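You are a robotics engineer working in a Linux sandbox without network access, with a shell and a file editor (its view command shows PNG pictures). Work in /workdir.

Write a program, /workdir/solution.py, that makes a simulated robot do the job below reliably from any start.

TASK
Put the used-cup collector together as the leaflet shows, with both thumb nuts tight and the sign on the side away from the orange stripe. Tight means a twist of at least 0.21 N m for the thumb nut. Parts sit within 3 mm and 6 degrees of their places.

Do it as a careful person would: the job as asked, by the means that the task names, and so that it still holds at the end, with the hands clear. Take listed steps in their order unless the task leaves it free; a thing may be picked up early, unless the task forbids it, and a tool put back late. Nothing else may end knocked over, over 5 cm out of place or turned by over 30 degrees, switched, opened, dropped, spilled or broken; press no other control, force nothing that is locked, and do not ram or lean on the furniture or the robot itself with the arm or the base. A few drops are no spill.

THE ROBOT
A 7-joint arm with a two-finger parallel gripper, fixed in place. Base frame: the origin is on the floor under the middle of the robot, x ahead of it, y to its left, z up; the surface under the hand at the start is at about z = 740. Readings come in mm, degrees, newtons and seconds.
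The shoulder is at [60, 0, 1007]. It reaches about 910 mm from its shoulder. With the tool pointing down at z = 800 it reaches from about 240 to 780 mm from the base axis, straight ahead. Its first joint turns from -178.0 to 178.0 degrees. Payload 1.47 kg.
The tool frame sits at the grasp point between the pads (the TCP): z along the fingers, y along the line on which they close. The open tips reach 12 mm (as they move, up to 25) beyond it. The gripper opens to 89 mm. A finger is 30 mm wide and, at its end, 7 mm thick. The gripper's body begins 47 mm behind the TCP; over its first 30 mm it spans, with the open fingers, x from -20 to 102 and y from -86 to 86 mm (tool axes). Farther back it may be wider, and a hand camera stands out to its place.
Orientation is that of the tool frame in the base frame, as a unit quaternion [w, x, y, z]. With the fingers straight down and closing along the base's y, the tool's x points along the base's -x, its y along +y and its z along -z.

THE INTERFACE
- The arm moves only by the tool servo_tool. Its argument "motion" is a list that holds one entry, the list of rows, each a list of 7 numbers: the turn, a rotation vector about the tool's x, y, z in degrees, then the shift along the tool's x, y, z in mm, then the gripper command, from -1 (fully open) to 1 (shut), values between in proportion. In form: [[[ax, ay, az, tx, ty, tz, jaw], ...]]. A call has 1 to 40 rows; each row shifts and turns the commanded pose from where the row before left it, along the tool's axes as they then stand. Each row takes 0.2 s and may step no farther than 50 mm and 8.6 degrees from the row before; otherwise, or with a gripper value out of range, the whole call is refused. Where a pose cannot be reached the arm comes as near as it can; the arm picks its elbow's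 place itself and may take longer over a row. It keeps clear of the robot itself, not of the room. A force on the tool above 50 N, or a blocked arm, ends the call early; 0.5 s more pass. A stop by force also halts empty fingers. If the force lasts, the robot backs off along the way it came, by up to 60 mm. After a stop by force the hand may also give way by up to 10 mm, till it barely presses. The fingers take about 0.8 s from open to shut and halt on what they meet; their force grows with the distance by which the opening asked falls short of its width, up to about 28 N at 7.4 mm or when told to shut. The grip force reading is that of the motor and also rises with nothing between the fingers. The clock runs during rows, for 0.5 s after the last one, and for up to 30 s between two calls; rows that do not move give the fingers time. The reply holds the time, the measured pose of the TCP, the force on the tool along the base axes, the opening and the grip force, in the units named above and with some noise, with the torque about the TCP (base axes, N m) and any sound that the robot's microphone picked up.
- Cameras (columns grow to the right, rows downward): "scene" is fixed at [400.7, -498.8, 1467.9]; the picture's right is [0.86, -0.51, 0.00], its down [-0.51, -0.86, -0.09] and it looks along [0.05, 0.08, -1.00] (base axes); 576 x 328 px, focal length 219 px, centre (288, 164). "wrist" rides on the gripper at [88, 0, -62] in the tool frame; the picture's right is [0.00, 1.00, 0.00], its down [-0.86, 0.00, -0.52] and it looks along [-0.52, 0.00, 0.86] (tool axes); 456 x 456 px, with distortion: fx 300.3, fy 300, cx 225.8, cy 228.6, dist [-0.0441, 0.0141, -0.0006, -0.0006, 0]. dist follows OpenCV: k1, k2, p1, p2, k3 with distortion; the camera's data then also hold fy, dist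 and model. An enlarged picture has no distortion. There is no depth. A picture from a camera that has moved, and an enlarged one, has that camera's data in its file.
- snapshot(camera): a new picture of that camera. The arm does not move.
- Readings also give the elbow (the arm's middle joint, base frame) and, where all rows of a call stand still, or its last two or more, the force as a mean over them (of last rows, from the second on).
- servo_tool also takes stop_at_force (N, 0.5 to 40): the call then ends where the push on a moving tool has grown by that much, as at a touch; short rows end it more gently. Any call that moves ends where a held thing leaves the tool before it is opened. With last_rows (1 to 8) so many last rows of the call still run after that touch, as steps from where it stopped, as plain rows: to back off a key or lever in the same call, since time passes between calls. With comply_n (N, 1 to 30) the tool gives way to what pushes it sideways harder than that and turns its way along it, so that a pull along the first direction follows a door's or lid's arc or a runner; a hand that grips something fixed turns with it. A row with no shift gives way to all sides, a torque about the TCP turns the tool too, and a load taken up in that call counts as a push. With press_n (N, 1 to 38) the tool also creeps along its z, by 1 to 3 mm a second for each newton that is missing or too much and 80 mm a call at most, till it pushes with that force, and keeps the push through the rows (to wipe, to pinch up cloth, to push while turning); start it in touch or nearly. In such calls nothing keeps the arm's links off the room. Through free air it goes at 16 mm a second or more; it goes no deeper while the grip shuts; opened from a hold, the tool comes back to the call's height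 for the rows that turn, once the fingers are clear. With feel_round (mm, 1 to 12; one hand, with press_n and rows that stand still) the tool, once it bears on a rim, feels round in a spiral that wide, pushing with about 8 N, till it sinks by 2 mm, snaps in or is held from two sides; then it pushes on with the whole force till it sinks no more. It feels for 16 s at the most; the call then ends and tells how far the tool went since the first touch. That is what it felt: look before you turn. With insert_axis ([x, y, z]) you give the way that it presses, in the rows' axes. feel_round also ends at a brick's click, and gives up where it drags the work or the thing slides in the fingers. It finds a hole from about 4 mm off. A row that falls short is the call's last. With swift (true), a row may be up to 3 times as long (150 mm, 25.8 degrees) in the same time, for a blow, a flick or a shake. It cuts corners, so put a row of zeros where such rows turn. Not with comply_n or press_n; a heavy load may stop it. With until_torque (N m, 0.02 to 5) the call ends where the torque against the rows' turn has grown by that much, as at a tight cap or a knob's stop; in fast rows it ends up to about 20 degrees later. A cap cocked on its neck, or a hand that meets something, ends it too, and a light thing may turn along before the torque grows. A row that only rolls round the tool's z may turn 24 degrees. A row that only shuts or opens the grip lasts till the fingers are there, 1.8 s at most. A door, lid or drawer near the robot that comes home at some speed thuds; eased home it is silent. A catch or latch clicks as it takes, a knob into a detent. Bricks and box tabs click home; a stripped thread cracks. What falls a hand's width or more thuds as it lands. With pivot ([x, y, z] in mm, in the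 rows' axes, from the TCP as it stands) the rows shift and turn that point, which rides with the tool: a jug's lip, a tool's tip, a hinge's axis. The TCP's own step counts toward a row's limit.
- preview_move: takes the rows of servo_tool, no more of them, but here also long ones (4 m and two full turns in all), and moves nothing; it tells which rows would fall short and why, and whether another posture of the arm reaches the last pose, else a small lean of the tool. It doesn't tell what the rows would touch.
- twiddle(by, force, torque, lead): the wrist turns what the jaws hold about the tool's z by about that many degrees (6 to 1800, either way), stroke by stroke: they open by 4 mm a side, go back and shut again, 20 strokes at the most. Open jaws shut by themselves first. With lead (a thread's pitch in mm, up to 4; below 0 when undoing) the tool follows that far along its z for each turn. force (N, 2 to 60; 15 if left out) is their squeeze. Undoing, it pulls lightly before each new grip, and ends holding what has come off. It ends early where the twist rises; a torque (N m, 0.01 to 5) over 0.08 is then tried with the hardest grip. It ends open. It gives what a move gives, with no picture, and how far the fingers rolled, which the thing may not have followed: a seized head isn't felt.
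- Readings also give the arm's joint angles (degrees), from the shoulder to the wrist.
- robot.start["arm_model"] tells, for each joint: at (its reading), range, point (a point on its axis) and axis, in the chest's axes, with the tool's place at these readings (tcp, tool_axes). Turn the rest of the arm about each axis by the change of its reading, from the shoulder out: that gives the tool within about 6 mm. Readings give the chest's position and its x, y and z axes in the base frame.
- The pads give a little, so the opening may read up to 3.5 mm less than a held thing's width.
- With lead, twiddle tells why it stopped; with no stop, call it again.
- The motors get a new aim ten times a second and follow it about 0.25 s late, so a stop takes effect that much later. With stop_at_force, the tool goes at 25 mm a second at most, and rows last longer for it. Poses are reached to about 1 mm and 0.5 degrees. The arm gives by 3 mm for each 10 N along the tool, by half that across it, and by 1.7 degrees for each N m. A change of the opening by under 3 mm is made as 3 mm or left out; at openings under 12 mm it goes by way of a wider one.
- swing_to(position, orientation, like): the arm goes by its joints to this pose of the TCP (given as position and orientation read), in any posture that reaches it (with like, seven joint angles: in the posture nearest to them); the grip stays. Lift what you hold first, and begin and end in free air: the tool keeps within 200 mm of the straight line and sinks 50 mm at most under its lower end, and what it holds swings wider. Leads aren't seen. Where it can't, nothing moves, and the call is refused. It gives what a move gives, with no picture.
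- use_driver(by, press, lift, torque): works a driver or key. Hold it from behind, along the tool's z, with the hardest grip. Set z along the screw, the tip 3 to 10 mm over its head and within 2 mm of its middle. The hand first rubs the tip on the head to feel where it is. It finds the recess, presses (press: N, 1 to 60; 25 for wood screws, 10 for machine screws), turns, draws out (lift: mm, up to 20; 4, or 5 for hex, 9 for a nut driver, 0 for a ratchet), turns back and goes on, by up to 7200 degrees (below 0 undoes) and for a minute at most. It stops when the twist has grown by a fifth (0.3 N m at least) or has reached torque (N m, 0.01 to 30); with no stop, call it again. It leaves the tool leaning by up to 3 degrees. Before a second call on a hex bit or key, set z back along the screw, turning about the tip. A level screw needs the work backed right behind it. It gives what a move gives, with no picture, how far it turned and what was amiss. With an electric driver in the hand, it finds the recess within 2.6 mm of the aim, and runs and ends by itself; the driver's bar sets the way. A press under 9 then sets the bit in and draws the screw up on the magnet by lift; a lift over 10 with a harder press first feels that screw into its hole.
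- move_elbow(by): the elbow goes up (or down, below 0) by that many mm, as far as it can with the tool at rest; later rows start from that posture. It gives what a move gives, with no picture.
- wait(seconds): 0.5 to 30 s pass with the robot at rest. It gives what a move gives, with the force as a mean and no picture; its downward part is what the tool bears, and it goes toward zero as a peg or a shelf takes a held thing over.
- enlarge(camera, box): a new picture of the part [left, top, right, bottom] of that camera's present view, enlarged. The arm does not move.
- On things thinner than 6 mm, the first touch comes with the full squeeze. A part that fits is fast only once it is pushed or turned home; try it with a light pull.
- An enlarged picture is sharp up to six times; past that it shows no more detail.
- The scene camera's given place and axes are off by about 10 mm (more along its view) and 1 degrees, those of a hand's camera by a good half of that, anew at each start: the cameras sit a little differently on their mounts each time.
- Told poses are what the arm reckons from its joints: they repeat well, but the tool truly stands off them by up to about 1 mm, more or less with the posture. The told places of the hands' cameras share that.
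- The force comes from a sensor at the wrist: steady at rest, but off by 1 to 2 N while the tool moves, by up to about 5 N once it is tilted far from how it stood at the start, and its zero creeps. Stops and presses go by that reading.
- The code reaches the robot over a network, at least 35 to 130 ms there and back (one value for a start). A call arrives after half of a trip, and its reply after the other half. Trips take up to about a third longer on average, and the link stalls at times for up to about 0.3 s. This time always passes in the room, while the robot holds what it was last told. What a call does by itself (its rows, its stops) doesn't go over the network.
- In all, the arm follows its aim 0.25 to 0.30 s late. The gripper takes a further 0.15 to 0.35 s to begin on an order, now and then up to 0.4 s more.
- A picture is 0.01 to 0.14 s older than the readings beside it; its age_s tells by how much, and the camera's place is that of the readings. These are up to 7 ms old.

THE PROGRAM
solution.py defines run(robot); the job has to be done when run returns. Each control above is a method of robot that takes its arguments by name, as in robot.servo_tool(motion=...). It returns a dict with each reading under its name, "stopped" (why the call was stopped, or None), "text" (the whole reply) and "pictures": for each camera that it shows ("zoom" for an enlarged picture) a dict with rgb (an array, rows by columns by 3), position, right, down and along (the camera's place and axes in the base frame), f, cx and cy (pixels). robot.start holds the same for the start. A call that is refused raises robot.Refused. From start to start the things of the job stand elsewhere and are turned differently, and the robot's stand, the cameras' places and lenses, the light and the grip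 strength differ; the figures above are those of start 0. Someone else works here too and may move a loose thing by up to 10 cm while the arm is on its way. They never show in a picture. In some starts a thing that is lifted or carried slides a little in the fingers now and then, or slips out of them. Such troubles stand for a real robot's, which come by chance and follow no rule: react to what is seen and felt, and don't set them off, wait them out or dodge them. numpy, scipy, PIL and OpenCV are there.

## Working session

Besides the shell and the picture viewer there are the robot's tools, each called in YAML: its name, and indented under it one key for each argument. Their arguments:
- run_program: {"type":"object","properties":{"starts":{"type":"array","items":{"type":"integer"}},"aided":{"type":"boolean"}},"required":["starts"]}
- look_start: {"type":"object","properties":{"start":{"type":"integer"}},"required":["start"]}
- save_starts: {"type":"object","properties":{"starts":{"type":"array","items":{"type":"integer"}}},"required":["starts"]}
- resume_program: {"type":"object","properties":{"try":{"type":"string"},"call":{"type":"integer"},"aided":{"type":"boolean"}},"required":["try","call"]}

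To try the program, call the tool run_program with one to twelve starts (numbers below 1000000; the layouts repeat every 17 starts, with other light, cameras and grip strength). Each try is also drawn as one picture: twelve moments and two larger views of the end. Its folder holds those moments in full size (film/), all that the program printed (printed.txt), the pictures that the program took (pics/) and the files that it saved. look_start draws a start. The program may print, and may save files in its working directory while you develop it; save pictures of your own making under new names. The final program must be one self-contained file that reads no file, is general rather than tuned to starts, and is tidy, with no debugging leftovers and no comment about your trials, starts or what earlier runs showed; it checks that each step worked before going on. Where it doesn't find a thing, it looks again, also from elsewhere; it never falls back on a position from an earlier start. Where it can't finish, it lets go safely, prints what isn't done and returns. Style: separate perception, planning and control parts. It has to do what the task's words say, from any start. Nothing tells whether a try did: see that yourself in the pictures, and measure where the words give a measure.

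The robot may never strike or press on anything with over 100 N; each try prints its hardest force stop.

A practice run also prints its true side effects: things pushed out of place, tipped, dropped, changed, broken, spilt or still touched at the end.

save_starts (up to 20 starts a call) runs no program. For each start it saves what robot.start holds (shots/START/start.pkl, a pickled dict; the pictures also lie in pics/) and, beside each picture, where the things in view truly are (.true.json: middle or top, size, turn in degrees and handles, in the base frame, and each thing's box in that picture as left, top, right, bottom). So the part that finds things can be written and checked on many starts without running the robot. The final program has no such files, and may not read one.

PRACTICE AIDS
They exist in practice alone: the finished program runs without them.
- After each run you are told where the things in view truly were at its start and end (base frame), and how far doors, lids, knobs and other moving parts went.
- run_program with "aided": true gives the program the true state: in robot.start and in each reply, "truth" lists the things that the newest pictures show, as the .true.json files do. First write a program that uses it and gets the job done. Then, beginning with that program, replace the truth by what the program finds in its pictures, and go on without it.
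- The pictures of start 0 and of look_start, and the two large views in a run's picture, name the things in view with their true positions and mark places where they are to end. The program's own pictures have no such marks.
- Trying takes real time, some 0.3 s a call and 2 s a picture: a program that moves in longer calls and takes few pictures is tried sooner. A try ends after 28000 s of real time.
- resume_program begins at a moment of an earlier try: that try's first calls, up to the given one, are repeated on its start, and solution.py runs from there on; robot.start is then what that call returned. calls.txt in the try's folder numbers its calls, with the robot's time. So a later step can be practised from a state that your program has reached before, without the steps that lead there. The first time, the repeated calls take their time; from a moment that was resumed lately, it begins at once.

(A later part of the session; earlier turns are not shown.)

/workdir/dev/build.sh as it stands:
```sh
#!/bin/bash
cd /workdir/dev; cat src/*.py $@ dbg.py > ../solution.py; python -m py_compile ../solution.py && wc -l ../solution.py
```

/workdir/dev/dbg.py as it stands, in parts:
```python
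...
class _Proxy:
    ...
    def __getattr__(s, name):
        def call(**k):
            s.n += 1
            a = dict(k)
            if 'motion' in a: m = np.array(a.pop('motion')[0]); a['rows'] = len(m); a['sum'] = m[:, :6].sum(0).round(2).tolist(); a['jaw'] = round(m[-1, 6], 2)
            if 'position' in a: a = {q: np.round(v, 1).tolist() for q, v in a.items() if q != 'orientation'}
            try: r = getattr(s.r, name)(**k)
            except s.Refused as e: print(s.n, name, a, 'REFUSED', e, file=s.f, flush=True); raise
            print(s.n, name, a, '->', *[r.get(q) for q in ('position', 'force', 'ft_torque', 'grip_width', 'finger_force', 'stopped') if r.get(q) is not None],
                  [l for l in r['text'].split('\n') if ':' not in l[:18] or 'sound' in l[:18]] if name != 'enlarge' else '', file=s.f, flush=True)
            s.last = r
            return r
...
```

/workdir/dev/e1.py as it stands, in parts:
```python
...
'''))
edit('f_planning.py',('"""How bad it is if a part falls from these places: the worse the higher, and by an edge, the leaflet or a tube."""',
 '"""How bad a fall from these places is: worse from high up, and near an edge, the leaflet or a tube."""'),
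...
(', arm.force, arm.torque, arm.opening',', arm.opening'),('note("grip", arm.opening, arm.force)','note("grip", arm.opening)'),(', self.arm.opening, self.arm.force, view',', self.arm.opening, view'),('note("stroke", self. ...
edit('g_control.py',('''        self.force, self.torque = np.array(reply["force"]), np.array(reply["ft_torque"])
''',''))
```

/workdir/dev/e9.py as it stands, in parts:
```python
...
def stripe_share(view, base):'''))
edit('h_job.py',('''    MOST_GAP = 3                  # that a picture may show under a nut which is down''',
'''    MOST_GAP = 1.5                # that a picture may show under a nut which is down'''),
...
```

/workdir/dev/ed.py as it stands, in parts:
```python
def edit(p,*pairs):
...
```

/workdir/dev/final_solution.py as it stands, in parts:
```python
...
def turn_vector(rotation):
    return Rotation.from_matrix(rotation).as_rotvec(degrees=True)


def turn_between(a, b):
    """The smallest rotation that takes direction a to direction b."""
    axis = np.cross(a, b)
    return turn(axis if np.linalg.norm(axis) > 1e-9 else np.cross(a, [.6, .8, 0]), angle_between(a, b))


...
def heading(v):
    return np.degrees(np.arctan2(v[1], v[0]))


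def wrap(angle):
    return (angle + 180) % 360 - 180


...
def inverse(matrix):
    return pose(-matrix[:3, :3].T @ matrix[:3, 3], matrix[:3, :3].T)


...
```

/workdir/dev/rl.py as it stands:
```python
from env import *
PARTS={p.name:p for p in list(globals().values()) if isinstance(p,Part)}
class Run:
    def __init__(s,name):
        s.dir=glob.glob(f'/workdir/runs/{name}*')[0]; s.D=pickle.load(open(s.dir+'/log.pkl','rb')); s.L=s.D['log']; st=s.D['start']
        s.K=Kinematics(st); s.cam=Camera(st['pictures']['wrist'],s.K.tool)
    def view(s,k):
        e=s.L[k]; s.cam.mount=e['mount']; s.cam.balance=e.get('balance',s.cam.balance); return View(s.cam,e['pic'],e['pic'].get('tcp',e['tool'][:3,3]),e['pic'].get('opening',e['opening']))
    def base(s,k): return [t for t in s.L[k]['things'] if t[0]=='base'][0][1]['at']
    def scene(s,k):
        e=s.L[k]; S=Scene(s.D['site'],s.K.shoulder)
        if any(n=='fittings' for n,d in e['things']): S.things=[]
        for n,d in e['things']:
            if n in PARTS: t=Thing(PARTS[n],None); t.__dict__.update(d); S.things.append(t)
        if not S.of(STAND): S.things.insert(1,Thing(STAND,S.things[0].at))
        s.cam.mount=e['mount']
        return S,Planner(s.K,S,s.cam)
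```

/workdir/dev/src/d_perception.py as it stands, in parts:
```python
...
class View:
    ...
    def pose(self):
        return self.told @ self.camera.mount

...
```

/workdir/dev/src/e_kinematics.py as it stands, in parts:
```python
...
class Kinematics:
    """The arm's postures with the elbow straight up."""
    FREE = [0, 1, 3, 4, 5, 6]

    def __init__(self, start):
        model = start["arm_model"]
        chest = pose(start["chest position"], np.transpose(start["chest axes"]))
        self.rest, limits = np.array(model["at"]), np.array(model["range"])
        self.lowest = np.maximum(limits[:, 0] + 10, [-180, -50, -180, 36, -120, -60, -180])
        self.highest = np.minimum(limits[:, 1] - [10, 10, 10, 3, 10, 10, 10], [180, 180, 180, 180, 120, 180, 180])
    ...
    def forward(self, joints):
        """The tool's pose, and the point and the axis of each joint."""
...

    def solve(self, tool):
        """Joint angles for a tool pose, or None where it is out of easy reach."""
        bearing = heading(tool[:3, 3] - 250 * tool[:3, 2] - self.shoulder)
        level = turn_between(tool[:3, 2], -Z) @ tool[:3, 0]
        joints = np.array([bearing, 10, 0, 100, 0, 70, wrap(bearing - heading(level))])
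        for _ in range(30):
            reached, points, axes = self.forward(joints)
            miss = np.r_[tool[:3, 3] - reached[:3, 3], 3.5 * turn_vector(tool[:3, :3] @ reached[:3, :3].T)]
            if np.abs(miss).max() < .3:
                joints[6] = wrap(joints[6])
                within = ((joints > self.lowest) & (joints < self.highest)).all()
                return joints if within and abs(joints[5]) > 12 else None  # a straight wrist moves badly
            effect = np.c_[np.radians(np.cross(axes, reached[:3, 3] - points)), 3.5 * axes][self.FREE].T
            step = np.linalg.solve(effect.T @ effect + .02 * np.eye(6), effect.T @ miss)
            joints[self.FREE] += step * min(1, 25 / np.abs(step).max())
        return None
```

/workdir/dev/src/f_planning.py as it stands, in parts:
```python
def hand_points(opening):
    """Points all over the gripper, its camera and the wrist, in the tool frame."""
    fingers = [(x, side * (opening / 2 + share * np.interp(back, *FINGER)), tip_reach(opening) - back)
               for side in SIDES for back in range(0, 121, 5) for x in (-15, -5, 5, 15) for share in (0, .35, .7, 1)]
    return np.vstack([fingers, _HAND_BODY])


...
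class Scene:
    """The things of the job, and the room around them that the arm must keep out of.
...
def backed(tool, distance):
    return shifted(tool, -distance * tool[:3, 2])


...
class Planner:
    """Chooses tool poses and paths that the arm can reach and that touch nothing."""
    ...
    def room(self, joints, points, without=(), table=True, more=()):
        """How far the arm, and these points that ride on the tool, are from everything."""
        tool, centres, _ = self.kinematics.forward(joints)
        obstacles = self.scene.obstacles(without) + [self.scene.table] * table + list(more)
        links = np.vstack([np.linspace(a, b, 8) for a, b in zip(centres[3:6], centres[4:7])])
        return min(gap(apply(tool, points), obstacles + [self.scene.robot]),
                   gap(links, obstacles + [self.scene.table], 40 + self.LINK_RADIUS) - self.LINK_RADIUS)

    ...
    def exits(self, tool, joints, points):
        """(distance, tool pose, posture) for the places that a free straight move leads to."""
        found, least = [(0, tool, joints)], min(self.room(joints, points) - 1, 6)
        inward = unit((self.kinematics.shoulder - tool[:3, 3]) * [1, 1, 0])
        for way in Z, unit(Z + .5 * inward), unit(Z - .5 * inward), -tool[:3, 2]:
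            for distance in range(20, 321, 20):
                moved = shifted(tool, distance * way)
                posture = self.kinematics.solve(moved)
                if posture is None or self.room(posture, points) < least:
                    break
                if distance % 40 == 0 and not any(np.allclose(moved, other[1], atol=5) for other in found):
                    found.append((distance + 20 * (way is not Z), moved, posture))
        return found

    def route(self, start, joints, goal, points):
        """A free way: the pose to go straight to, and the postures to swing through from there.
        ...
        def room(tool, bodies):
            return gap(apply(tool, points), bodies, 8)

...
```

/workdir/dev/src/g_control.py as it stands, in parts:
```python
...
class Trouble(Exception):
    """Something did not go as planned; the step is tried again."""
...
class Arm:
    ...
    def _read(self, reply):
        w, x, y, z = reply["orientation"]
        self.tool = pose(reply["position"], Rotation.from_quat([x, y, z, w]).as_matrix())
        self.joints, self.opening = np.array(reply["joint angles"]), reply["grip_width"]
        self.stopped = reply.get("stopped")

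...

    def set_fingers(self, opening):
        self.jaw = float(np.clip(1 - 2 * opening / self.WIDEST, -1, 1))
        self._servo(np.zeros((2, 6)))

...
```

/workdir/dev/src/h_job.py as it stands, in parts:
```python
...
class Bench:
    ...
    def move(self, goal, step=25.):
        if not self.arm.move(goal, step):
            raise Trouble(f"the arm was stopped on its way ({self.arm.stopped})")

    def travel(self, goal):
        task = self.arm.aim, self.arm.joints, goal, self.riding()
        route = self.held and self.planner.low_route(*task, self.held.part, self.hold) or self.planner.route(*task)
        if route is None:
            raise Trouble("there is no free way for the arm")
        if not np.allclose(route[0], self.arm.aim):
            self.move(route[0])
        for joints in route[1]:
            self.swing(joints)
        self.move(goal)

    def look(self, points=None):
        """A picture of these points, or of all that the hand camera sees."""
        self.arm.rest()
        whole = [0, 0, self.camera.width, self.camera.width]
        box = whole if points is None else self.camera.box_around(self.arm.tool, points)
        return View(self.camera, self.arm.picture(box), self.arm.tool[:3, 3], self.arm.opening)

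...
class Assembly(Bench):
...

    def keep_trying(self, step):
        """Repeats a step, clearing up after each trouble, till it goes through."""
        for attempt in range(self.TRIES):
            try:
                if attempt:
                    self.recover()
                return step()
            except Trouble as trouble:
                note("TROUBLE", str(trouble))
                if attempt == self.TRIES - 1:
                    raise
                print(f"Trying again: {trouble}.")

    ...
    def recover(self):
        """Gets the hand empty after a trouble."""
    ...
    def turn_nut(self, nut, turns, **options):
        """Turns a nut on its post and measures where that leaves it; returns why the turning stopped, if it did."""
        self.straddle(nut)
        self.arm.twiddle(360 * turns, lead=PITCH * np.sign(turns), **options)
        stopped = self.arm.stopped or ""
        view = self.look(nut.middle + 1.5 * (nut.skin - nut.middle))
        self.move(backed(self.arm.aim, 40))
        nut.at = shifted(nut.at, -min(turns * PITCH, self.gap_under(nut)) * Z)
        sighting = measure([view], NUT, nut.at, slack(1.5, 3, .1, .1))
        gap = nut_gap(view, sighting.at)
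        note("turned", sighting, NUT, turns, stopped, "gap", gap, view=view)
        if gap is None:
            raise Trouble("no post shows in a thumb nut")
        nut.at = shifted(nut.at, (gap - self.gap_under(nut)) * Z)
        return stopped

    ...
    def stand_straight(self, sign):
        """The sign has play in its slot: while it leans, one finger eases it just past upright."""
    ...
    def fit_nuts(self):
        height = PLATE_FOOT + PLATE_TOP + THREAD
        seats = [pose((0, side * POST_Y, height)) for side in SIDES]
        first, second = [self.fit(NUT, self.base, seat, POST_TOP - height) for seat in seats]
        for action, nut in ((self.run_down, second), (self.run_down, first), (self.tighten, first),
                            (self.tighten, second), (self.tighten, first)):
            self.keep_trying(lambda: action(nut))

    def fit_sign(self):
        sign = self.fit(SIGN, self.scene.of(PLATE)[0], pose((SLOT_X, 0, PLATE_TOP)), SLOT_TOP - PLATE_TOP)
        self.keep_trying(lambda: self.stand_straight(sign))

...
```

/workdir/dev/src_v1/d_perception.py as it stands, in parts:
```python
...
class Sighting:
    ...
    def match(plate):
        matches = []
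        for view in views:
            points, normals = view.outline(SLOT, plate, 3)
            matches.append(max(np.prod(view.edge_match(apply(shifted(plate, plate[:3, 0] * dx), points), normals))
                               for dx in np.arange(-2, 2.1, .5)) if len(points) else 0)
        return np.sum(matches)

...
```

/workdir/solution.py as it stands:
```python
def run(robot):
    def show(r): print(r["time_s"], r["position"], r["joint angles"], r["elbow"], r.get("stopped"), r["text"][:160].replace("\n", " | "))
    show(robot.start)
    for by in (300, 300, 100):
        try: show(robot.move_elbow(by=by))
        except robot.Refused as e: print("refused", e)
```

```bash
cd /workdir/dev; cat > e10.py <<'E'
from ed import edit
edit('e_kinematics.py',('''    """The arm's postures with the elbow straight up."""''','''    """The arm's postures; its third joint, which swings the elbow aside, is left as it is."""'''),
('''    def solve(self, tool):
        """Joint angles for a tool pose, or None where it is out of easy reach."""
        bearing = heading(tool[:3, 3] - 250 * tool[:3, 2] - self.shoulder)
        level = turn_between(tool[:3, 2], -Z) @ tool[:3, 0]
        joints = np.array([bearing, 10, 0, 100, 0, 70, wrap(bearing - heading(level))])
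        for _ in range(30):
            reached, points, axes = self.forward(joints)
            miss = np.r_[tool[:3, 3] - reached[:3, 3], 3.5 * turn_vector(tool[:3, :3] @ reached[:3, :3].T)]
            if np.abs(miss).max() < .3:
                joints[6] = wrap(joints[6])
                within = ((joints > self.lowest) & (joints < self.highest)).all()
                return joints if within and abs(joints[5]) > 12 else None  # a straight wrist moves badly
            effect = np.c_[np.radians(np.cross(axes, reached[:3, 3] - points)), 3.5 * axes][self.FREE].T
            step = np.linalg.solve(effect.T @ effect + .02 * np.eye(6), effect.T @ miss)
            joints[self.FREE] += step * min(1, 25 / np.abs(step).max())
        return None
''','''    def reach(self, tool, joints):
        """The posture in which the arm comes to a tool pose from this one, or None."""
        joints = joints.astype(float)
        for _ in range(30):
            reached, points, axes = self.forward(joints)
            miss = np.r_[tool[:3, 3] - reached[:3, 3], 3.5 * turn_vector(tool[:3, :3] @ reached[:3, :3].T)]
            if np.abs(miss).max() < .3:
                return joints
            effect = np.c_[np.radians(np.cross(axes, reached[:3, 3] - points)), 3.5 * axes][self.FREE].T
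            step = np.linalg.solve(effect.T @ effect + .02 * np.eye(6), effect.T @ miss)
            joints[self.FREE] += step * min(1, 25 / np.abs(step).max())
        return None

    def solve(self, tool):
        """The posture for a tool pose with the elbow straight up, or None where it is out of easy reach."""
        bearing = heading(tool[:3, 3] - 250 * tool[:3, 2] - self.shoulder)
        level = turn_between(tool[:3, 2], -Z) @ tool[:3, 0]
        joints = self.reach(tool, np.array([bearing, 10, 0, 100, 0, 70, wrap(bearing - heading(level))]))
        if joints is None:
            return None
        joints[6] = wrap(joints[6])
        within = ((joints > self.lowest) & (joints < self.highest)).all()
        return joints if within and abs(joints[5]) > 12 else None  # a straight wrist moves badly
'''))
edit('f_planning.py',('''                posture = self.kinematics.solve(moved)
                if posture is None or self.room(posture, points) < least:
''','''                posture = None if self.kinematics.solve(moved) is None else self.kinematics.reach(moved, joints)
                if posture is None or self.room(posture, points) < least:
'''))
edit('g_control.py',('''    def set_fingers(self, opening):''','''    def raise_elbow(self):
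        """Brings the elbow back up if it has sunk to one side, as it does in twiddling: swings from there dip."""
        if abs(self.joints[2]) > 35:
            with contextlib.suppress(self.robot.Refused):
                self._read(self.robot.move_elbow(by=300))

    def set_fingers(self, opening):'''))
edit('h_job.py',('''    def travel(self, goal):
''','''    def travel(self, goal):
        self.arm.raise_elbow()
'''),
('''    def keep_trying(self, step):
        """Repeats a step, clearing up after each trouble, till it goes through."""''','''    def keep_trying(self, step, check=None):
        """Repeats a step, clearing up and doing the check after each trouble, till it goes through."""'''),
('''                    self.recover()
                return step()''','''                    self.recover()
                if attempt and check:
                    check()
                return step()'''),
('''self.keep_trying(lambda: action(nut))''','''self.keep_trying(lambda: action(nut), self.check_collector)'''),
('''self.keep_trying(lambda: self.stand_straight(sign))''','''self.keep_trying(lambda: self.stand_straight(sign), self.check_collector)'''),
('''        stopped = self.arm.stopped or ""
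        view = self.look(nut.middle + 1.5 * (nut.skin - nut.middle))
        self.move(backed(self.arm.aim, 40))
''','''        stopped = self.arm.stopped or ""
        view = self.look(nut.middle + 1.5 * (nut.skin - nut.middle))
        self.move(backed(self.arm.aim, 40))
        if self.arm.opening < 10:
            raise Trouble("the fingers have missed a thumb nut")
'''))
E
python e10.py; sed -i "s/for q in ('position', 'force', /for q in ('position', 'joint angles', 'force', /" dbg.py
cat > t190.py <<'E'
from rl import *
R=Run('046_start168')
k=[k for k,e in enumerate(R.L) if e['tag']=='turned'][-2]
S,P=R.scene(k); K=R.K; base=R.base(k)
shift=pose((510,-150,base[2,3]))@inverse(base)
for t in S.things: t.at=shift@t.at
S2=Scene(pose((510,-150,S.site[2,3])),K.shoulder); S2.things=S.things; P=Planner(K,S2,R.cam)
goal=K.forward(np.array([12.1, -3.1, -12.1, 121.6, -0.9, 61.5, -60.0]))[0]
pts=hand_points(46)
for a in [28.9, 60.5, -96.2, 97.4, 59.7, 91.3, 92.2],[-6.1, 15.1, -30.6, 101.7, 8.0, 65.3, 123.7]:
    a=np.array(a); start=K.forward(a)[0]; t=time.time()
    r=P.route(start,a,goal,pts); print('exit',(r[0]-start)[:3,3].round(),'swings',np.round(r[1]),'%.1fs'%(time.time()-t))
    j=K.reach(r[0],a)
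    for b in r[1]:
        print('  least room',min(P.room(q,pts) for q in np.linspace(j,b,40)).__round__(1)); j=b
a=np.array([27.6, 58.4, -98.9, 92.7, 57.5, 95.8, 93.3]); print('as it went',min(P.room(q,pts) for q in np.linspace(a,K.solve(goal),40)))
print('predicted',K.reach(K.forward(a)[0],np.array([28.9, 60.5, -96.2, 97.4, 59.7, 91.3, 92.2])))
E
python t190.py; grep -n "travel(\|\.swing(" src/*.py
```

```text
exit [-45.  30. 107.] swings [[ -0.  -5.   0. 117.  -0.  68. -61.]] 0.8s
  least room 27.2
exit [0. 0. 0.] swings [[ -0.  -3.   0. 122.  -0.  61. -61.]] 0.5s
  least room 25.2
as it went -33.54297184059682
predicted [ 28.28  54.79 -96.2   93.09  54.13  92.94  94.88]
src/h_job.py:27:        if not self.arm.swing(joints):
src/h_job.py:34:    def travel(self, goal):
src/h_job.py:43:            self.swing(joints)
src/h_job.py:60:                self.travel(tool)
src/h_job.py:82:            self.swing(joints)
src/h_job.py:272:        self.travel(self.planner.way_out(thing.at @ hold, int(np.clip(standoff, 20, 70)), self.riding()))
src/h_job.py:348:        self.travel(shifted(at @ spin @ hold, height * Z))
src/h_job.py:478:        self.travel(shifted(first, 50 * Z))
src/h_job.py:499:                self.travel(backed(thing.at @ spin @ hold, 40))
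```

```bash
cd /workdir/dev; python final.py; ./build.sh
```

```text
2101 lines; long: []
unused: ['_', '__init__', 'run']
edges {'eye'}
[] []
2208 ../solution.py
```

run_program:
  starts: [190,192,193,194,195,196]

```text
start 190: the program ran to its end; ended at 1114 s after 517 calls; force stops 0; side effects: none; picture: runs/053_start190/film.png
truly, at the start (base frame, mm): drain bottle middle [485.0, -409.0, 800.0], turned -89.0 degrees; top plate middle [345.0, -150.0, 761.0], turned -90.0 degrees; cup tube middle [348.0, 191.0, 805.0], turned -2.0 degrees; cup tube middle [520.0, 173.0, 805.0], turned 160.0 degrees; drain funnel middle [568.0, -462.0, 775.0], turned 166.0 degrees; strainer middle [363.0, -370.0, 752.0], turned -82.0 degrees; cup sign middle [417.0, -485.0, 795.0], turned -90.0 degrees; thumb nut middle [289.0, -414.0, 747.0], turned 53.0 degrees; thumb nut middle [348.0, -452.0, 747.0], turned -136.0 degrees; cup collector leaflet middle [691.0, -152.0, 973.0], turned -90.0 degrees; cup collector base middle [510.0, -150.0, 824.0], turned -90.0 degrees
truly, at the end (base frame, mm): drain bottle middle [510.0, -149.0, 814.0], turned 32.0 degrees; top plate middle [510.0, -150.0, 895.0], turned -90.0 degrees; cup tube middle [509.0, -68.0, 819.0], turned -47.0 degrees; cup tube middle [510.0, -231.0, 819.0], turned -49.0 degrees; drain funnel middle [510.0, -150.0, 903.0], turned -149.0 degrees; strainer middle [510.0, -149.0, 939.0], turned 143.0 degrees; cup sign middle [554.0, -150.0, 945.0], turned -90.0 degrees; thumb nut middle [510.0, -3.0, 897.0], turned 63.0 degrees; thumb nut middle [510.0, -297.0, 897.0], turned -10.0 degrees; cup collector leaflet middle [691.0, -152.0, 973.0], turned -90.0 degrees; cup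 collector base middle [510.0, -150.0, 824.0], turned -90.0 degrees
truly, parts that move: brown tea-break box left inner wall turns from 90 (shut) to 0 (open) degrees: 0 at the start, 0 to 0 on the way, 0 at the end; brown tea-break box left outer wall turns from 90 (shut) to 0 (open) degrees: -0 at the start, -0 to -0 on the way, -0 at the end; brown tea-break box left back ear turns from 90 (shut) to 0 (open) degrees: 0 at the start, 0 to 0 on the way, 0 at the end; brown tea-break box left lid wing turns from 90 (shut) to 0 (open) degrees: 0 at the start, 0 to 0 on the way, 0 at the end
Trying again: the cup tube is not where it was.
Trying again: the top plate is not in the fingers as it was.
Trying again: the arm was stopped on its way (stopped in row 1: the held thing left the tool; the commanded pose is now the measured one).
The collector is put together.
real 1458 s, cpu 259 s

start 192: the program ran to its end; ended at 1048 s after 457 calls; force stops 0; side effects: none; picture: runs/053_start192/film.png
truly, at the start (base frame, mm): drain bottle middle [342.0, -292.0, 800.0], turned -12.0 degrees; top plate middle [308.0, -77.0, 761.0], turned -92.0 degrees; cup tube middle [289.0, 207.0, 805.0], turned 135.0 degrees; cup tube middle [474.0, 307.0, 805.0], turned 51.0 degrees; drain funnel middle [444.0, -433.0, 760.0], turned -49.0 degrees; strainer middle [624.0, -316.0, 752.0], turned -77.0 degrees; cup sign middle [366.0, -385.0, 795.0], turned -90.0 degrees; thumb nut middle [305.0, -408.0, 747.0], turned 80.0 degrees; thumb nut middle [232.0, -326.0, 747.0], turned 43.0 degrees; cup collector leaflet middle [644.0, -50.0, 973.0], turned -90.0 degrees; cup collector base middle [460.0, -50.0, 824.0], turned -90.0 degrees
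truly, at the end (base frame, mm): drain bottle middle [460.0, -51.0, 814.0], turned 153.0 degrees; top plate middle [460.0, -50.0, 895.0], turned -90.0 degrees; cup tube middle [460.0, -132.0, 819.0], turned 45.0 degrees; cup tube middle [460.0, 32.0, 819.0], turned 111.0 degrees; drain funnel middle [460.0, -51.0, 903.0], turned -150.0 degrees; strainer middle [460.0, -51.0, 939.0], turned -17.0 degrees; cup sign middle [505.0, -50.0, 945.0], turned -90.0 degrees; thumb nut middle [460.0, -197.0, 897.0], turned -57.0 degrees; thumb nut middle [460.0, 97.0, 897.0], turned -65.0 degrees; cup collector leaflet middle [644.0, -50.0, 973.0], turned -90.0 degrees; cup collector base middle [460.0, -50.0, 824.0], turned -90.0 degrees
truly, parts that move: brown tea-break box left inner wall turns from 90 (shut) to 0 (open) degrees: 0 at the start, 0 to 0 on the way, 0 at the end; brown tea-break box left lid wing turns from 90 (shut) to 0 (open) degrees: 0 at the start, 0 to 0 on the way, 0 at the end; brown tea-break box tuck flap turns from 90 (shut) to 0 (open) degrees: -0 at the start, -0 to -0 on the way, -0 at the end; brown tea-break box lid turns from 90 (shut) to 0 (open) degrees: -0 at the start, -0 to -0 on the way, -0 at the end
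The collector is put together.
real 1371 s, cpu 172 s

start 193: the program ran to its end; ended at 1088 s after 473 calls; force stops 0; side effects: none; picture: runs/053_start193/film.png
truly, at the start (base frame, mm): drain bottle middle [547.0, -172.0, 800.0], turned -82.0 degrees; top plate middle [395.0, 50.0, 761.0], turned -90.0 degrees; cup tube middle [362.0, 405.0, 805.0], turned -133.0 degrees; cup tube middle [541.0, 305.0, 805.0], turned 51.0 degrees; drain funnel middle [734.0, -206.0, 775.0], turned -57.0 degrees; strainer middle [399.0, -200.0, 752.0], turned -53.0 degrees; cup sign middle [466.0, -285.0, 795.0], turned -90.0 degrees; thumb nut middle [394.0, -307.0, 747.0], turned -36.0 degrees; thumb nut middle [473.0, -169.0, 747.0], turned -149.0 degrees; cup collector base middle [560.0, 50.0, 824.0], turned -90.0 degrees; cup collector leaflet middle [744.0, 50.0, 973.0], turned -90.0 degrees
truly, at the end (base frame, mm): drain bottle middle [560.0, 51.0, 814.0], turned 39.0 degrees; top plate middle [560.0, 50.0, 895.0], turned -90.0 degrees; cup tube middle [560.0, 132.0, 819.0], turned -178.0 degrees; cup tube middle [560.0, -32.0, 819.0], turned -23.0 degrees; drain funnel middle [560.0, 49.0, 903.0], turned -42.0 degrees; strainer middle [560.0, 48.0, 939.0], turned -36.0 degrees; cup sign middle [605.0, 49.0, 945.0], turned -90.0 degrees; thumb nut middle [560.0, 197.0, 897.0], turned -3.0 degrees; thumb nut middle [560.0, -97.0, 897.0], turned -70.0 degrees; cup collector leaflet middle [744.0, 50.0, 973.0], turned -90.0 degrees; cup collector base middle [560.0, 50.0, 824.0], turned -90.0 degrees
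truly, parts that move: brown tea-break box left lid wing turns from 90 (shut) to 0 (open) degrees: 0 at the start, 0 to 0 on the way, 0 at the end; brown tea-break box left inner wall turns from 90 (shut) to 0 (open) degrees: 0 at the start, 0 to 0 on the way, 0 at the end; brown tea-break box left wall top turns from 90 (shut) to 0 (open) degrees: 0 at the start, 0 to 0 on the way, 0 at the end; brown tea-break box left outer wall turns from 90 (shut) to 0 (open) degrees: -0 at the start, -0 to -0 on the way, -0 at the end
Trying again: the cup tube is not where it was.
The collector is put together.
real 1352 s, cpu 154 s

start 194: the program ran to its end; ended at 1104 s after 488 calls; force stops 0; side effects: none; picture: runs/053_start194/film.png
truly, at the start (base frame, mm): drain bottle middle [453.0, -208.0, 800.0], turned -87.0 degrees; top plate middle [295.0, 50.0, 761.0], turned -90.0 degrees; cup tube middle [275.0, 349.0, 805.0], turned 141.0 degrees; cup tube middle [419.0, 308.0, 805.0], turned 11.0 degrees; drain funnel middle [510.0, -299.0, 775.0], turned 178.0 degrees; strainer middle [314.0, -206.0, 752.0], turned -28.0 degrees; cup sign middle [366.0, -285.0, 795.0], turned -90.0 degrees; thumb nut middle [237.0, -155.0, 747.0], turned 105.0 degrees; thumb nut middle [321.0, -286.0, 747.0], turned 69.0 degrees; cup collector leaflet middle [645.0, 48.0, 973.0], turned -91.0 degrees; cup collector base middle [460.0, 50.0, 824.0], turned -90.0 degrees
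truly, at the end (base frame, mm): top plate middle [459.0, 50.0, 895.0], turned -90.0 degrees; cup tube middle [460.0, 133.0, 819.0], turned 156.0 degrees; cup tube middle [460.0, -32.0, 819.0], turned -78.0 degrees; drain funnel middle [460.0, 50.0, 903.0], turned -77.0 degrees; strainer middle [459.0, 50.0, 939.0], turned -163.0 degrees; cup sign middle [506.0, 50.0, 945.0], turned 90.0 degrees; thumb nut middle [460.0, -97.0, 897.0], turned 130.0 degrees; thumb nut middle [460.0, 197.0, 897.0], turned -89.0 degrees; cup collector leaflet middle [645.0, 48.0, 973.0], turned -91.0 degrees; cup collector base middle [460.0, 50.0, 824.0], turned -90.0 degrees
truly, parts that move: brown tea-break box left inner wall turns from 90 (shut) to 0 (open) degrees: 0 at the start, 0 to 0 on the way, 0 at the end; brown tea-break box left wall top turns from 90 (shut) to 0 (open) degrees: 0 at the start, 0 to 0 on the way, 0 at the end; brown tea-break box left back ear turns from 90 (shut) to 0 (open) degrees: 0 at the start, 0 to 0 on the way, 0 at the end; brown tea-break box left outer wall turns from 90 (shut) to 0 (open) degrees: -0 at the start, -0 to -0 on the way, -0 at the end; brown tea-break box left lid wing turns from 90 (shut) to 0 (open) degrees: 0 at the start, 0 to 0 on the way, 0 at the end
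Trying again: the fingers missed the thumb nut.
Trying again: the fingers missed the thumb nut.
The collector is put together.
real 1345 s, cpu 181 s

start 195: the program ran to its end; ended at 1109 s after 487 calls; force stops 0; side effects: none; picture: runs/053_start195/film.png
truly, at the start (base frame, mm): drain bottle middle [190.0, -652.0, 800.0], turned 48.0 degrees; top plate middle [266.0, -248.0, 758.0], turned -135.0 degrees; cup tube middle [432.0, 19.0, 805.0], turned -4.0 degrees; cup tube middle [566.0, -204.0, 805.0], turned 85.0 degrees; drain funnel middle [125.0, -549.0, 775.0], turned 123.0 degrees; strainer middle [-8.0, -476.0, 752.0], turned -130.0 degrees; cup sign middle [22.0, -567.0, 795.0], turned -135.0 degrees; thumb nut middle [54.0, -437.0, 747.0], turned 20.0 degrees; thumb nut middle [87.0, -368.0, 747.0], turned -12.0 degrees; green tea pack middle [-142.0, -651.0, 749.0], turned -131.0 degrees; brown tea-break box left inner wall middle [-314.0, -656.0, 741.0], turned to 0.0 degrees (shut 90.0, open 0.0)
truly, at the end (base frame, mm): top plate middle [325.0, -396.0, 895.0], turned -135.0 degrees; cup tube middle [383.0, -338.0, 819.0], turned -95.0 degrees; cup tube middle [267.0, -454.0, 819.0], turned -5.0 degrees; drain funnel middle [325.0, -396.0, 903.0], turned -146.0 degrees; strainer middle [325.0, -397.0, 939.0], turned 6.0 degrees; cup sign middle [357.0, -429.0, 945.0], turned 45.0 degrees; thumb nut middle [221.0, -500.0, 897.0], turned 62.0 degrees; thumb nut middle [429.0, -292.0, 897.0], turned -52.0 degrees; cup collector leaflet middle [455.0, -526.0, 973.0], turned -135.0 degrees; cup collector base middle [325.0, -396.0, 824.0], turned -135.0 degrees
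truly, parts that move: brown tea-break box left inner wall turns from 90 (shut) to 0 (open) degrees: 0 at the start, 0 to 0 on the way, 0 at the end
The collector is put together.
real 1498 s, cpu 184 s

start 196: the program ran to its end; ended at 931 s after 434 calls; force stops 0; side effects: none; picture: runs/053_start196/film.png
truly, at the start (base frame, mm): drain bottle middle [236.0, -576.0, 800.0], turned -133.0 degrees; top plate middle [377.0, -226.0, 757.0], turned -133.0 degrees; cup tube middle [598.0, -6.0, 805.0], turned -134.0 degrees; cup tube middle [726.0, -193.0, 805.0], turned 65.0 degrees; drain funnel middle [327.0, -670.0, 775.0], turned -44.0 degrees; strainer middle [215.0, -424.0, 752.0], turned -149.0 degrees; cup sign middle [128.0, -531.0, 795.0], turned -135.0 degrees; thumb nut middle [162.0, -323.0, 747.0], turned -36.0 degrees; thumb nut middle [134.0, -399.0, 747.0], turned -50.0 degrees; cup collector base middle [431.0, -361.0, 824.0], turned -135.0 degrees; cup collector leaflet middle [561.0, -491.0, 973.0], turned -135.0 degrees
truly, at the end (base frame, mm): top plate middle [431.0, -360.0, 895.0], turned -135.0 degrees; cup tube middle [489.0, -303.0, 819.0], turned 46.0 degrees; cup tube middle [373.0, -418.0, 819.0], turned -175.0 degrees; drain funnel middle [431.0, -361.0, 903.0], turned 46.0 degrees; strainer middle [431.0, -362.0, 939.0], turned 1.0 degrees; cup sign middle [464.0, -393.0, 945.0], turned 45.0 degrees; thumb nut middle [535.0, -257.0, 897.0], turned -40.0 degrees; thumb nut middle [327.0, -464.0, 897.0], turned -86.0 degrees; cup collector leaflet middle [561.0, -491.0, 973.0], turned -135.0 degrees; cup collector base middle [431.0, -361.0, 824.0], turned -135.0 degrees
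truly, parts that move: brown tea-break box left inner wall turns from 90 (shut) to 0 (open) degrees: 0 at the start, 0 to 0 on the way, 0 at the end; brown tea-break box left wall top turns from 90 (shut) to 0 (open) degrees: 0 at the start, 0 to 0 on the way, 0 at the end; brown tea-break box left back ear turns from 90 (shut) to 0 (open) degrees: 0 at the start, 0 to 0 on the way, 0 at the end; brown tea-break box left outer wall turns from 90 (shut) to 0 (open) degrees: -0 at the start, -0 to -0 on the way, -0 at the end; brown tea-break box left lid wing turns from 90 (shut) to 0 (open) degrees: 0 at the start, 0 to 0 on the way, 0 at the end
The collector is put together.
real 1236 s, cpu 133 s
```

```bash
cd /workdir/dev; cp final_solution.py ../solution.py; cat > swings.py <<'E'
from rl import *
import re,ast
for d in sorted(glob.glob('/workdir/runs/%s_*'%sys.argv[1])):
    R=Run(d.split('/')[-1]); prev=None; out=[]; j3=[]; dev=[]
    calls=np.array([e['call'] for e in R.L])
    for l in open(d+'/calls_full.txt'):
        m=re.match(r'(\d+) (\w+) (.*) -> (\[[^\]]*\]) (\[[^\]]*\])',l)
        if not m: continue
        n,name,j=int(m[1]),m[2],np.array(ast.literal_eval(m[5]))
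        if len(j)!=7: continue
        if name=='twiddle': j3.append(int(j[2]))
        if name=='move_elbow': j3.append('E%d>%d'%(prev[2],j[2]))
        if name=='swing_to' and prev is not None:
            like=np.array(ast.literal_eval(m[3])['like'])
            a=[R.K.forward(q)[0][:3,3] for q in np.linspace(prev,j,15)]
            p0=R.K.solve(R.K.forward(prev)[0])
            b=[R.K.forward(q)[0][:3,3] for q in np.linspace(prev,like,15)]
            dev.append((round(np.linalg.norm(np.array(a)-b,axis=1).max()),n,int(prev[2]),int(j[2])))
            k=np.searchsorted(calls,n)-1
            if k>=0 and R.L[k]['things'] and n>60:
                k2=min(k+1,len(R.L)-1)
                S,P=R.scene(k2 if R.L[k2]['held'] else k)
                pts=hand_points(R.L[k]['opening'] if not R.L[k2]['held'] else R.L[k2]['opening'])
                rooms=[P.room(q,pts) for q in np.linspace(prev,j,15)]
                out.append((round(min(rooms[1:-1]),1),round(min(rooms[0],rooms[-1]),1),n))
        prev=j
    print(d[-8:],'j3 after twiddles',j3); print('   largest deviation from the checked path (mm, call, j3 from, to)',sorted(dev)[::-1][:4]); print('   least room (mid, ends, call)',sorted(out)[:5])
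E
python swings.py 053; grep -h "turned" ../runs/053_*/notes.txt | awk '{print $NF}' | tr '\n' ' '; echo; grep -n -B6 -A8 "missed" ../runs/053_start194/notes.txt | cut -c1-200; sed -n '/def pick/,/def carrying_to/p' src/h_job.py
```

```text
start190 j3 after twiddles [1, 0, -30, -30, -12, 4, -5]
   largest deviation from the checked path (mm, call, j3 from, to) [(2, 489, -3, -1), (2, 473, 0, -1), (2, 469, 2, 0), (2, 455, 3, 6)]
   least room (mid, ends, call) [(np.float64(16.8), np.float64(22.9), 288), (np.float64(16.9), np.float64(28.1), 98), (np.float64(17.0), np.float64(21.1), 289), (np.float64(17.0), np.float64(26.7), 173), (np.float64(17.2), np.float64(17.4), 320)]
start192 j3 after twiddles [9, 8, -10, -12, -12, 1, -5]
   largest deviation from the checked path (mm, call, j3 from, to) [(2, 355, 1, -2), (2, 354, 1, 1), (2, 310, 0, 0), (2, 291, -12, 1)]
   least room (mid, ends, call) [(np.float64(8.4), np.float64(32.5), 381), (np.float64(12.0), np.float64(15.4), 355), (np.float64(13.8), np.float64(24.9), 101), (np.float64(14.6), np.float64(14.6), 354), (np.float64(16.7), np.float64(25.0), 199)]
start193 j3 after twiddles [-1, -1, -8, -3, -3, -8, -8]
   largest deviation from the checked path (mm, call, j3 from, to) [(4, 361, 0, -4), (2, 451, 4, 4), (2, 390, 2, 1), (2, 378, 0, 3)]
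   least room (mid, ends, call) [(np.float64(7.3), np.float64(5.4), 372), (np.float64(10.8), np.float64(12.8), 102), (np.float64(13.6), np.float64(12.8), 101), (np.float64(17.2), np.float64(32.5), 274), (np.float64(17.3), np.float64(19.8), 376)]
start194 j3 after twiddles ['E44>13', 'E41>14', 'E41>41', 11, 12, -5, 3, -2, 8, 0]
   largest deviation from the checked path (mm, call, j3 from, to) [(2, 420, 0, 0), (2, 388, 0, 0), (2, 382, 2, 4), (2, 354, 8, 0)]
   least room (mid, ends, call) [(np.float64(11.0), np.float64(12.6), 106), (np.float64(13.3), np.float64(12.6), 105), (np.float64(16.9), np.float64(22.3), 385), (np.float64(17.8), np.float64(24.1), 383), (np.float64(18.2), np.float64(37.1), 68)]
start195 j3 after twiddles [-16, -18, -27, -26, -20, -10, -8]
   largest deviation from the checked path (mm, call, j3 from, to) [(3, 69, -4, -2), (3, 58, -2, -3), (2, 437, 3, 0), (2, 434, -5, -2)]
   least room (mid, ends, call) [(np.float64(16.7), np.float64(27.3), 109), (np.float64(16.9), np.float64(18.6), 275), (np.float64(17.2), np.float64(30.4), 364), (np.float64(17.5), np.float64(20.5), 270), (np.float64(17.6), np.float64(35.0), 73)]
start196 j3 after twiddles [-29, -26, -37, 'E-38>-38', -40, 'E-41>-41', -16, -3, -2]
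   largest deviation from the checked path (mm, call, j3 from, to) [(5, 317, 0, -3), (2, 367, 0, 1), (2, 349, -1, -2), (2, 251, -3, -2)]
   least room (mid, ends, call) [(np.float64(10.2), np.float64(12.5), 135), (np.float64(13.6), np.float64(12.5), 134), (np.float64(16.2), np.float64(35.9), 133), (np.float64(16.4), np.float64(26.4), 63), (np.float64(17.2), np.float64(17.3), 166)]
4.25 1.20 4.25 1.15 -0.30 -0.10 -0.20 4.20 1.10 4.20 1.15 -0.30 -0.15 -0.20 4.20 1.15 4.20 1.30 0.00 -0.15 -0.25 4.10 1.20 4.10 1.25 -0.20 -0.20 -0.15 4.20 1.20 4.20 1.15 -0.30 -0.20 -0.25 4.15 1.15 4.15 1.15 -0.30 -0.15 -0.10 
50-49/181 fitted: top plate m0.54 e0.54 v0.76 at[ -0.4  -0.2 144.5] tilt0.2 [-0.42 -0.23  0.49 -0.21  0.13 -0.  ]
51-50/181 done: top plate
52-51/185 collector: base m0.65 e0.65 v0.85 at[-0.4  0.  -0. ] tilt0.0 [-0.44  0.02 -0.01  0.   -0.    0.08]
53-52/189 locate: thumb nut m0.61 e0.61 v1.00 at[-223.6 -204.8    1.2] tilt0.2
54-53/197 before grasp: thumb nut m0.35 e0.35 v1.00 at[-222.5 -203.8   -0.1] tilt0.1 [  0.     0.    27.77   0.   180.     0.  ]
55-54/200 grip: 0.00
56:55/202 TROUBLE: the fingers missed the thumb nut
57-56/209 collector: base m0.65 e0.65 v0.84 at[-0.1  0.2 -0. ] tilt0.0 [-0.1   0.17 -0.01  0.   -0.    0.06]
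58-57/213 locate: thumb nut m0.64 e0.64 v1.00 at[-223.4 -204.5    0.4] tilt0.2
59-58/221 before grasp: thumb nut m0.38 e0.38 v1.00 at[-222.3 -204.1   -0.1] tilt0.2 [  0.     0.    27.77   0.   180.     0.  ]
60-59/224 grip: 0.00
61:60/226 TROUBLE: the fingers missed the thumb nut
62-61/237 collector: base m0.61 e0.61 v0.86 at[-0.3  0.2  0. ] tilt0.0 [-0.27  0.17  0.01  0.   -0.    0.09]
63-62/242 locate: thumb nut m0.68 e0.68 v1.00 at[-223.4 -204.6    0.6] tilt0.5
64-63/247 before grasp: thumb nut m0.38 e0.38 v1.00 at[-223.4 -203.7   -0.2] tilt0.1 [  0.     0.    27.77   0.   180.     0.  ]
65-64/250 grip: 30.00
66-65/254 in hand: thumb nut m0.57 e0.57 v0.68 at[-223.5 -203.6   39.9] tilt0.3 [-0.04 -0.03  0.16  0.12  0.14  0.  ] 30.00
67-66/261 in hand: thumb nut m0.71 e0.71 v0.68 at[  -0.4 -147.3  184.6] tilt0.4 [-0.04 -0.01  0.02  0.14 -0.1   0.  ] 30.00
68-67/261 carrier: base m0.14 e0.75 v0.11 at[0.3 0.1 0. ] tilt0.0 [0.31 0.06 0.   0.   0.   0.02]
69-68/261 whole: base m0.29 e0.60 v0.29 at[ 0.1  0.  -0.2] tilt0.0
    def pick(self, thing, grip, hold, spin):
        """Takes the thing with this grasp, and lifts it."""
        arm, part, thing.at = self.arm, thing.part, thing.at @ spin
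        thing.tried.append(thing.at @ hold)
        arm.set_fingers(grip.opening)
        standoff = tip_reach(grip.opening) + 10 - apply(inverse(hold), part.skin)[:, 2].min()
        self.travel(self.planner.way_out(thing.at @ hold, int(np.clip(standoff, 20, 70)), self.riding()))
        view = self.look(thing.skin)
        flat = part is not PLATE and settled(part, thing.at, self.base.at[2, 3]) is not None
        spread = slack(2.5, .15, .3, 1.5) if flat else slack(2.5, 2, 1.5, 1.5)
        if part is SIGN and thing.upright:
            spread[4] = 2.5  # it may lean in its holder
        sighting = measure([view], part, thing.at, spread, self.others(thing), levelled(thing.at, thing.at[2, 3]))
        note("before grasp", sighting, part, twist_of(hold), view=view)
        if sighting.in_view > .3:
            if sighting.merit < .3:
                thing.doubtful = True
                raise Trouble(f"the {part.name} is not where it was")
            thing.at = sighting.at
        tool, clear = thing.at @ hold, arm.aim
        self.move(backed(tool, (inverse(clear) @ tool)[2, 3]))
        if not arm.feel(tool, 4):
            note("met", twist_of(inverse(tool) @ arm.tool), arm.opening, arm.stopped, view=self.look())
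            short = (inverse(arm.tool) @ tool)[2, 3]
            if short > max(.85 * grip.bite, 2):
                self.move(clear)
                raise Trouble(f"the fingers met something on the way to the {part.name}")
            self.move(backed(tool, short + tip_reach(grip.width) - tip_reach(grip.opening)))
        arm.set_fingers(0)
        note("grip", arm.opening)
        if not max(grip.width - 4.5, 1) < arm.opening < grip.width + 4:
            arm.set_fingers(grip.opening)
            self.move(clear)
            raise Trouble(f"the fingers missed the {part.name}")
        self.scene.things.remove(thing)
        self.held, self.grip, thing.source, thing.finds = thing, grip, thing.at, []
        self.hold = shifted(inverse(hold), (inverse(arm.tool) @ tool)[:3, 3] * [1, 0, 1])
        self.move(shifted(arm.aim, 15 * Z), 5)
        self.move(shifted(arm.aim, 25 * Z), 10)
        self.check_hold()

    def check_hold(self, also=np.zeros((0, 3))):
        """Measures how the held thing sits in the fingers now; returns the picture, which `also` shows these points."""
        part, skin = self.held.part, apply(self.arm.tool @ self.hold, self.held.part.skin)
        view = self.look(np.vstack([also, skin + 5 * Z, skin - 18 * Z]))
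        across = view.tool[:3, 1]
        level = unit(np.cross(across, Z)) if abs(across[2]) < .9 else view.tool[:3, 0]
        pads = pose(apply(view.tool, (tip_reach(self.arm.opening) - self.grip.bite) * Z),
                    np.c_[level, across, np.cross(level, across)])
        # It may have slid down, or also swung between the pads, a little or a lot.
        spreads = [.15, .4, 5, .3, .4, .3], [3, .6, 7, .5, 7, .5], [5, .6, 9, .5, 25, .5]
        best, guess = None, view.tool @ self.hold
        if part is SIGN and self.grip.corner is None:
            spreads, guess = [[0, .4, 0, .25, 0, .4]], sign_by_its_ends(view, guess, pads)
        for spread in spreads:
            if best is None or best.edges < .7:
                sighting = measure([view], part, guess, np.array(spread), self.others(self.held), pads)
                if best is None or sighting.edges > best.edges + .1:
                    best = sighting
        note("in hand", best, part, twist_of(inverse(pads) @ best.at @ inverse(view.tool @ self.hold) @ pads), self.arm.opening, view=view)
        if self.arm.opening < 1 or best.merit < .2 < best.in_view:
            raise Trouble(f"the {part.name} is not in the fingers as it was")
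        if best.merit >= .2:
            self.hold = inverse(view.tool) @ best.at
        return view

    # ---- putting down ----

    def carrying_to(self, at):
```

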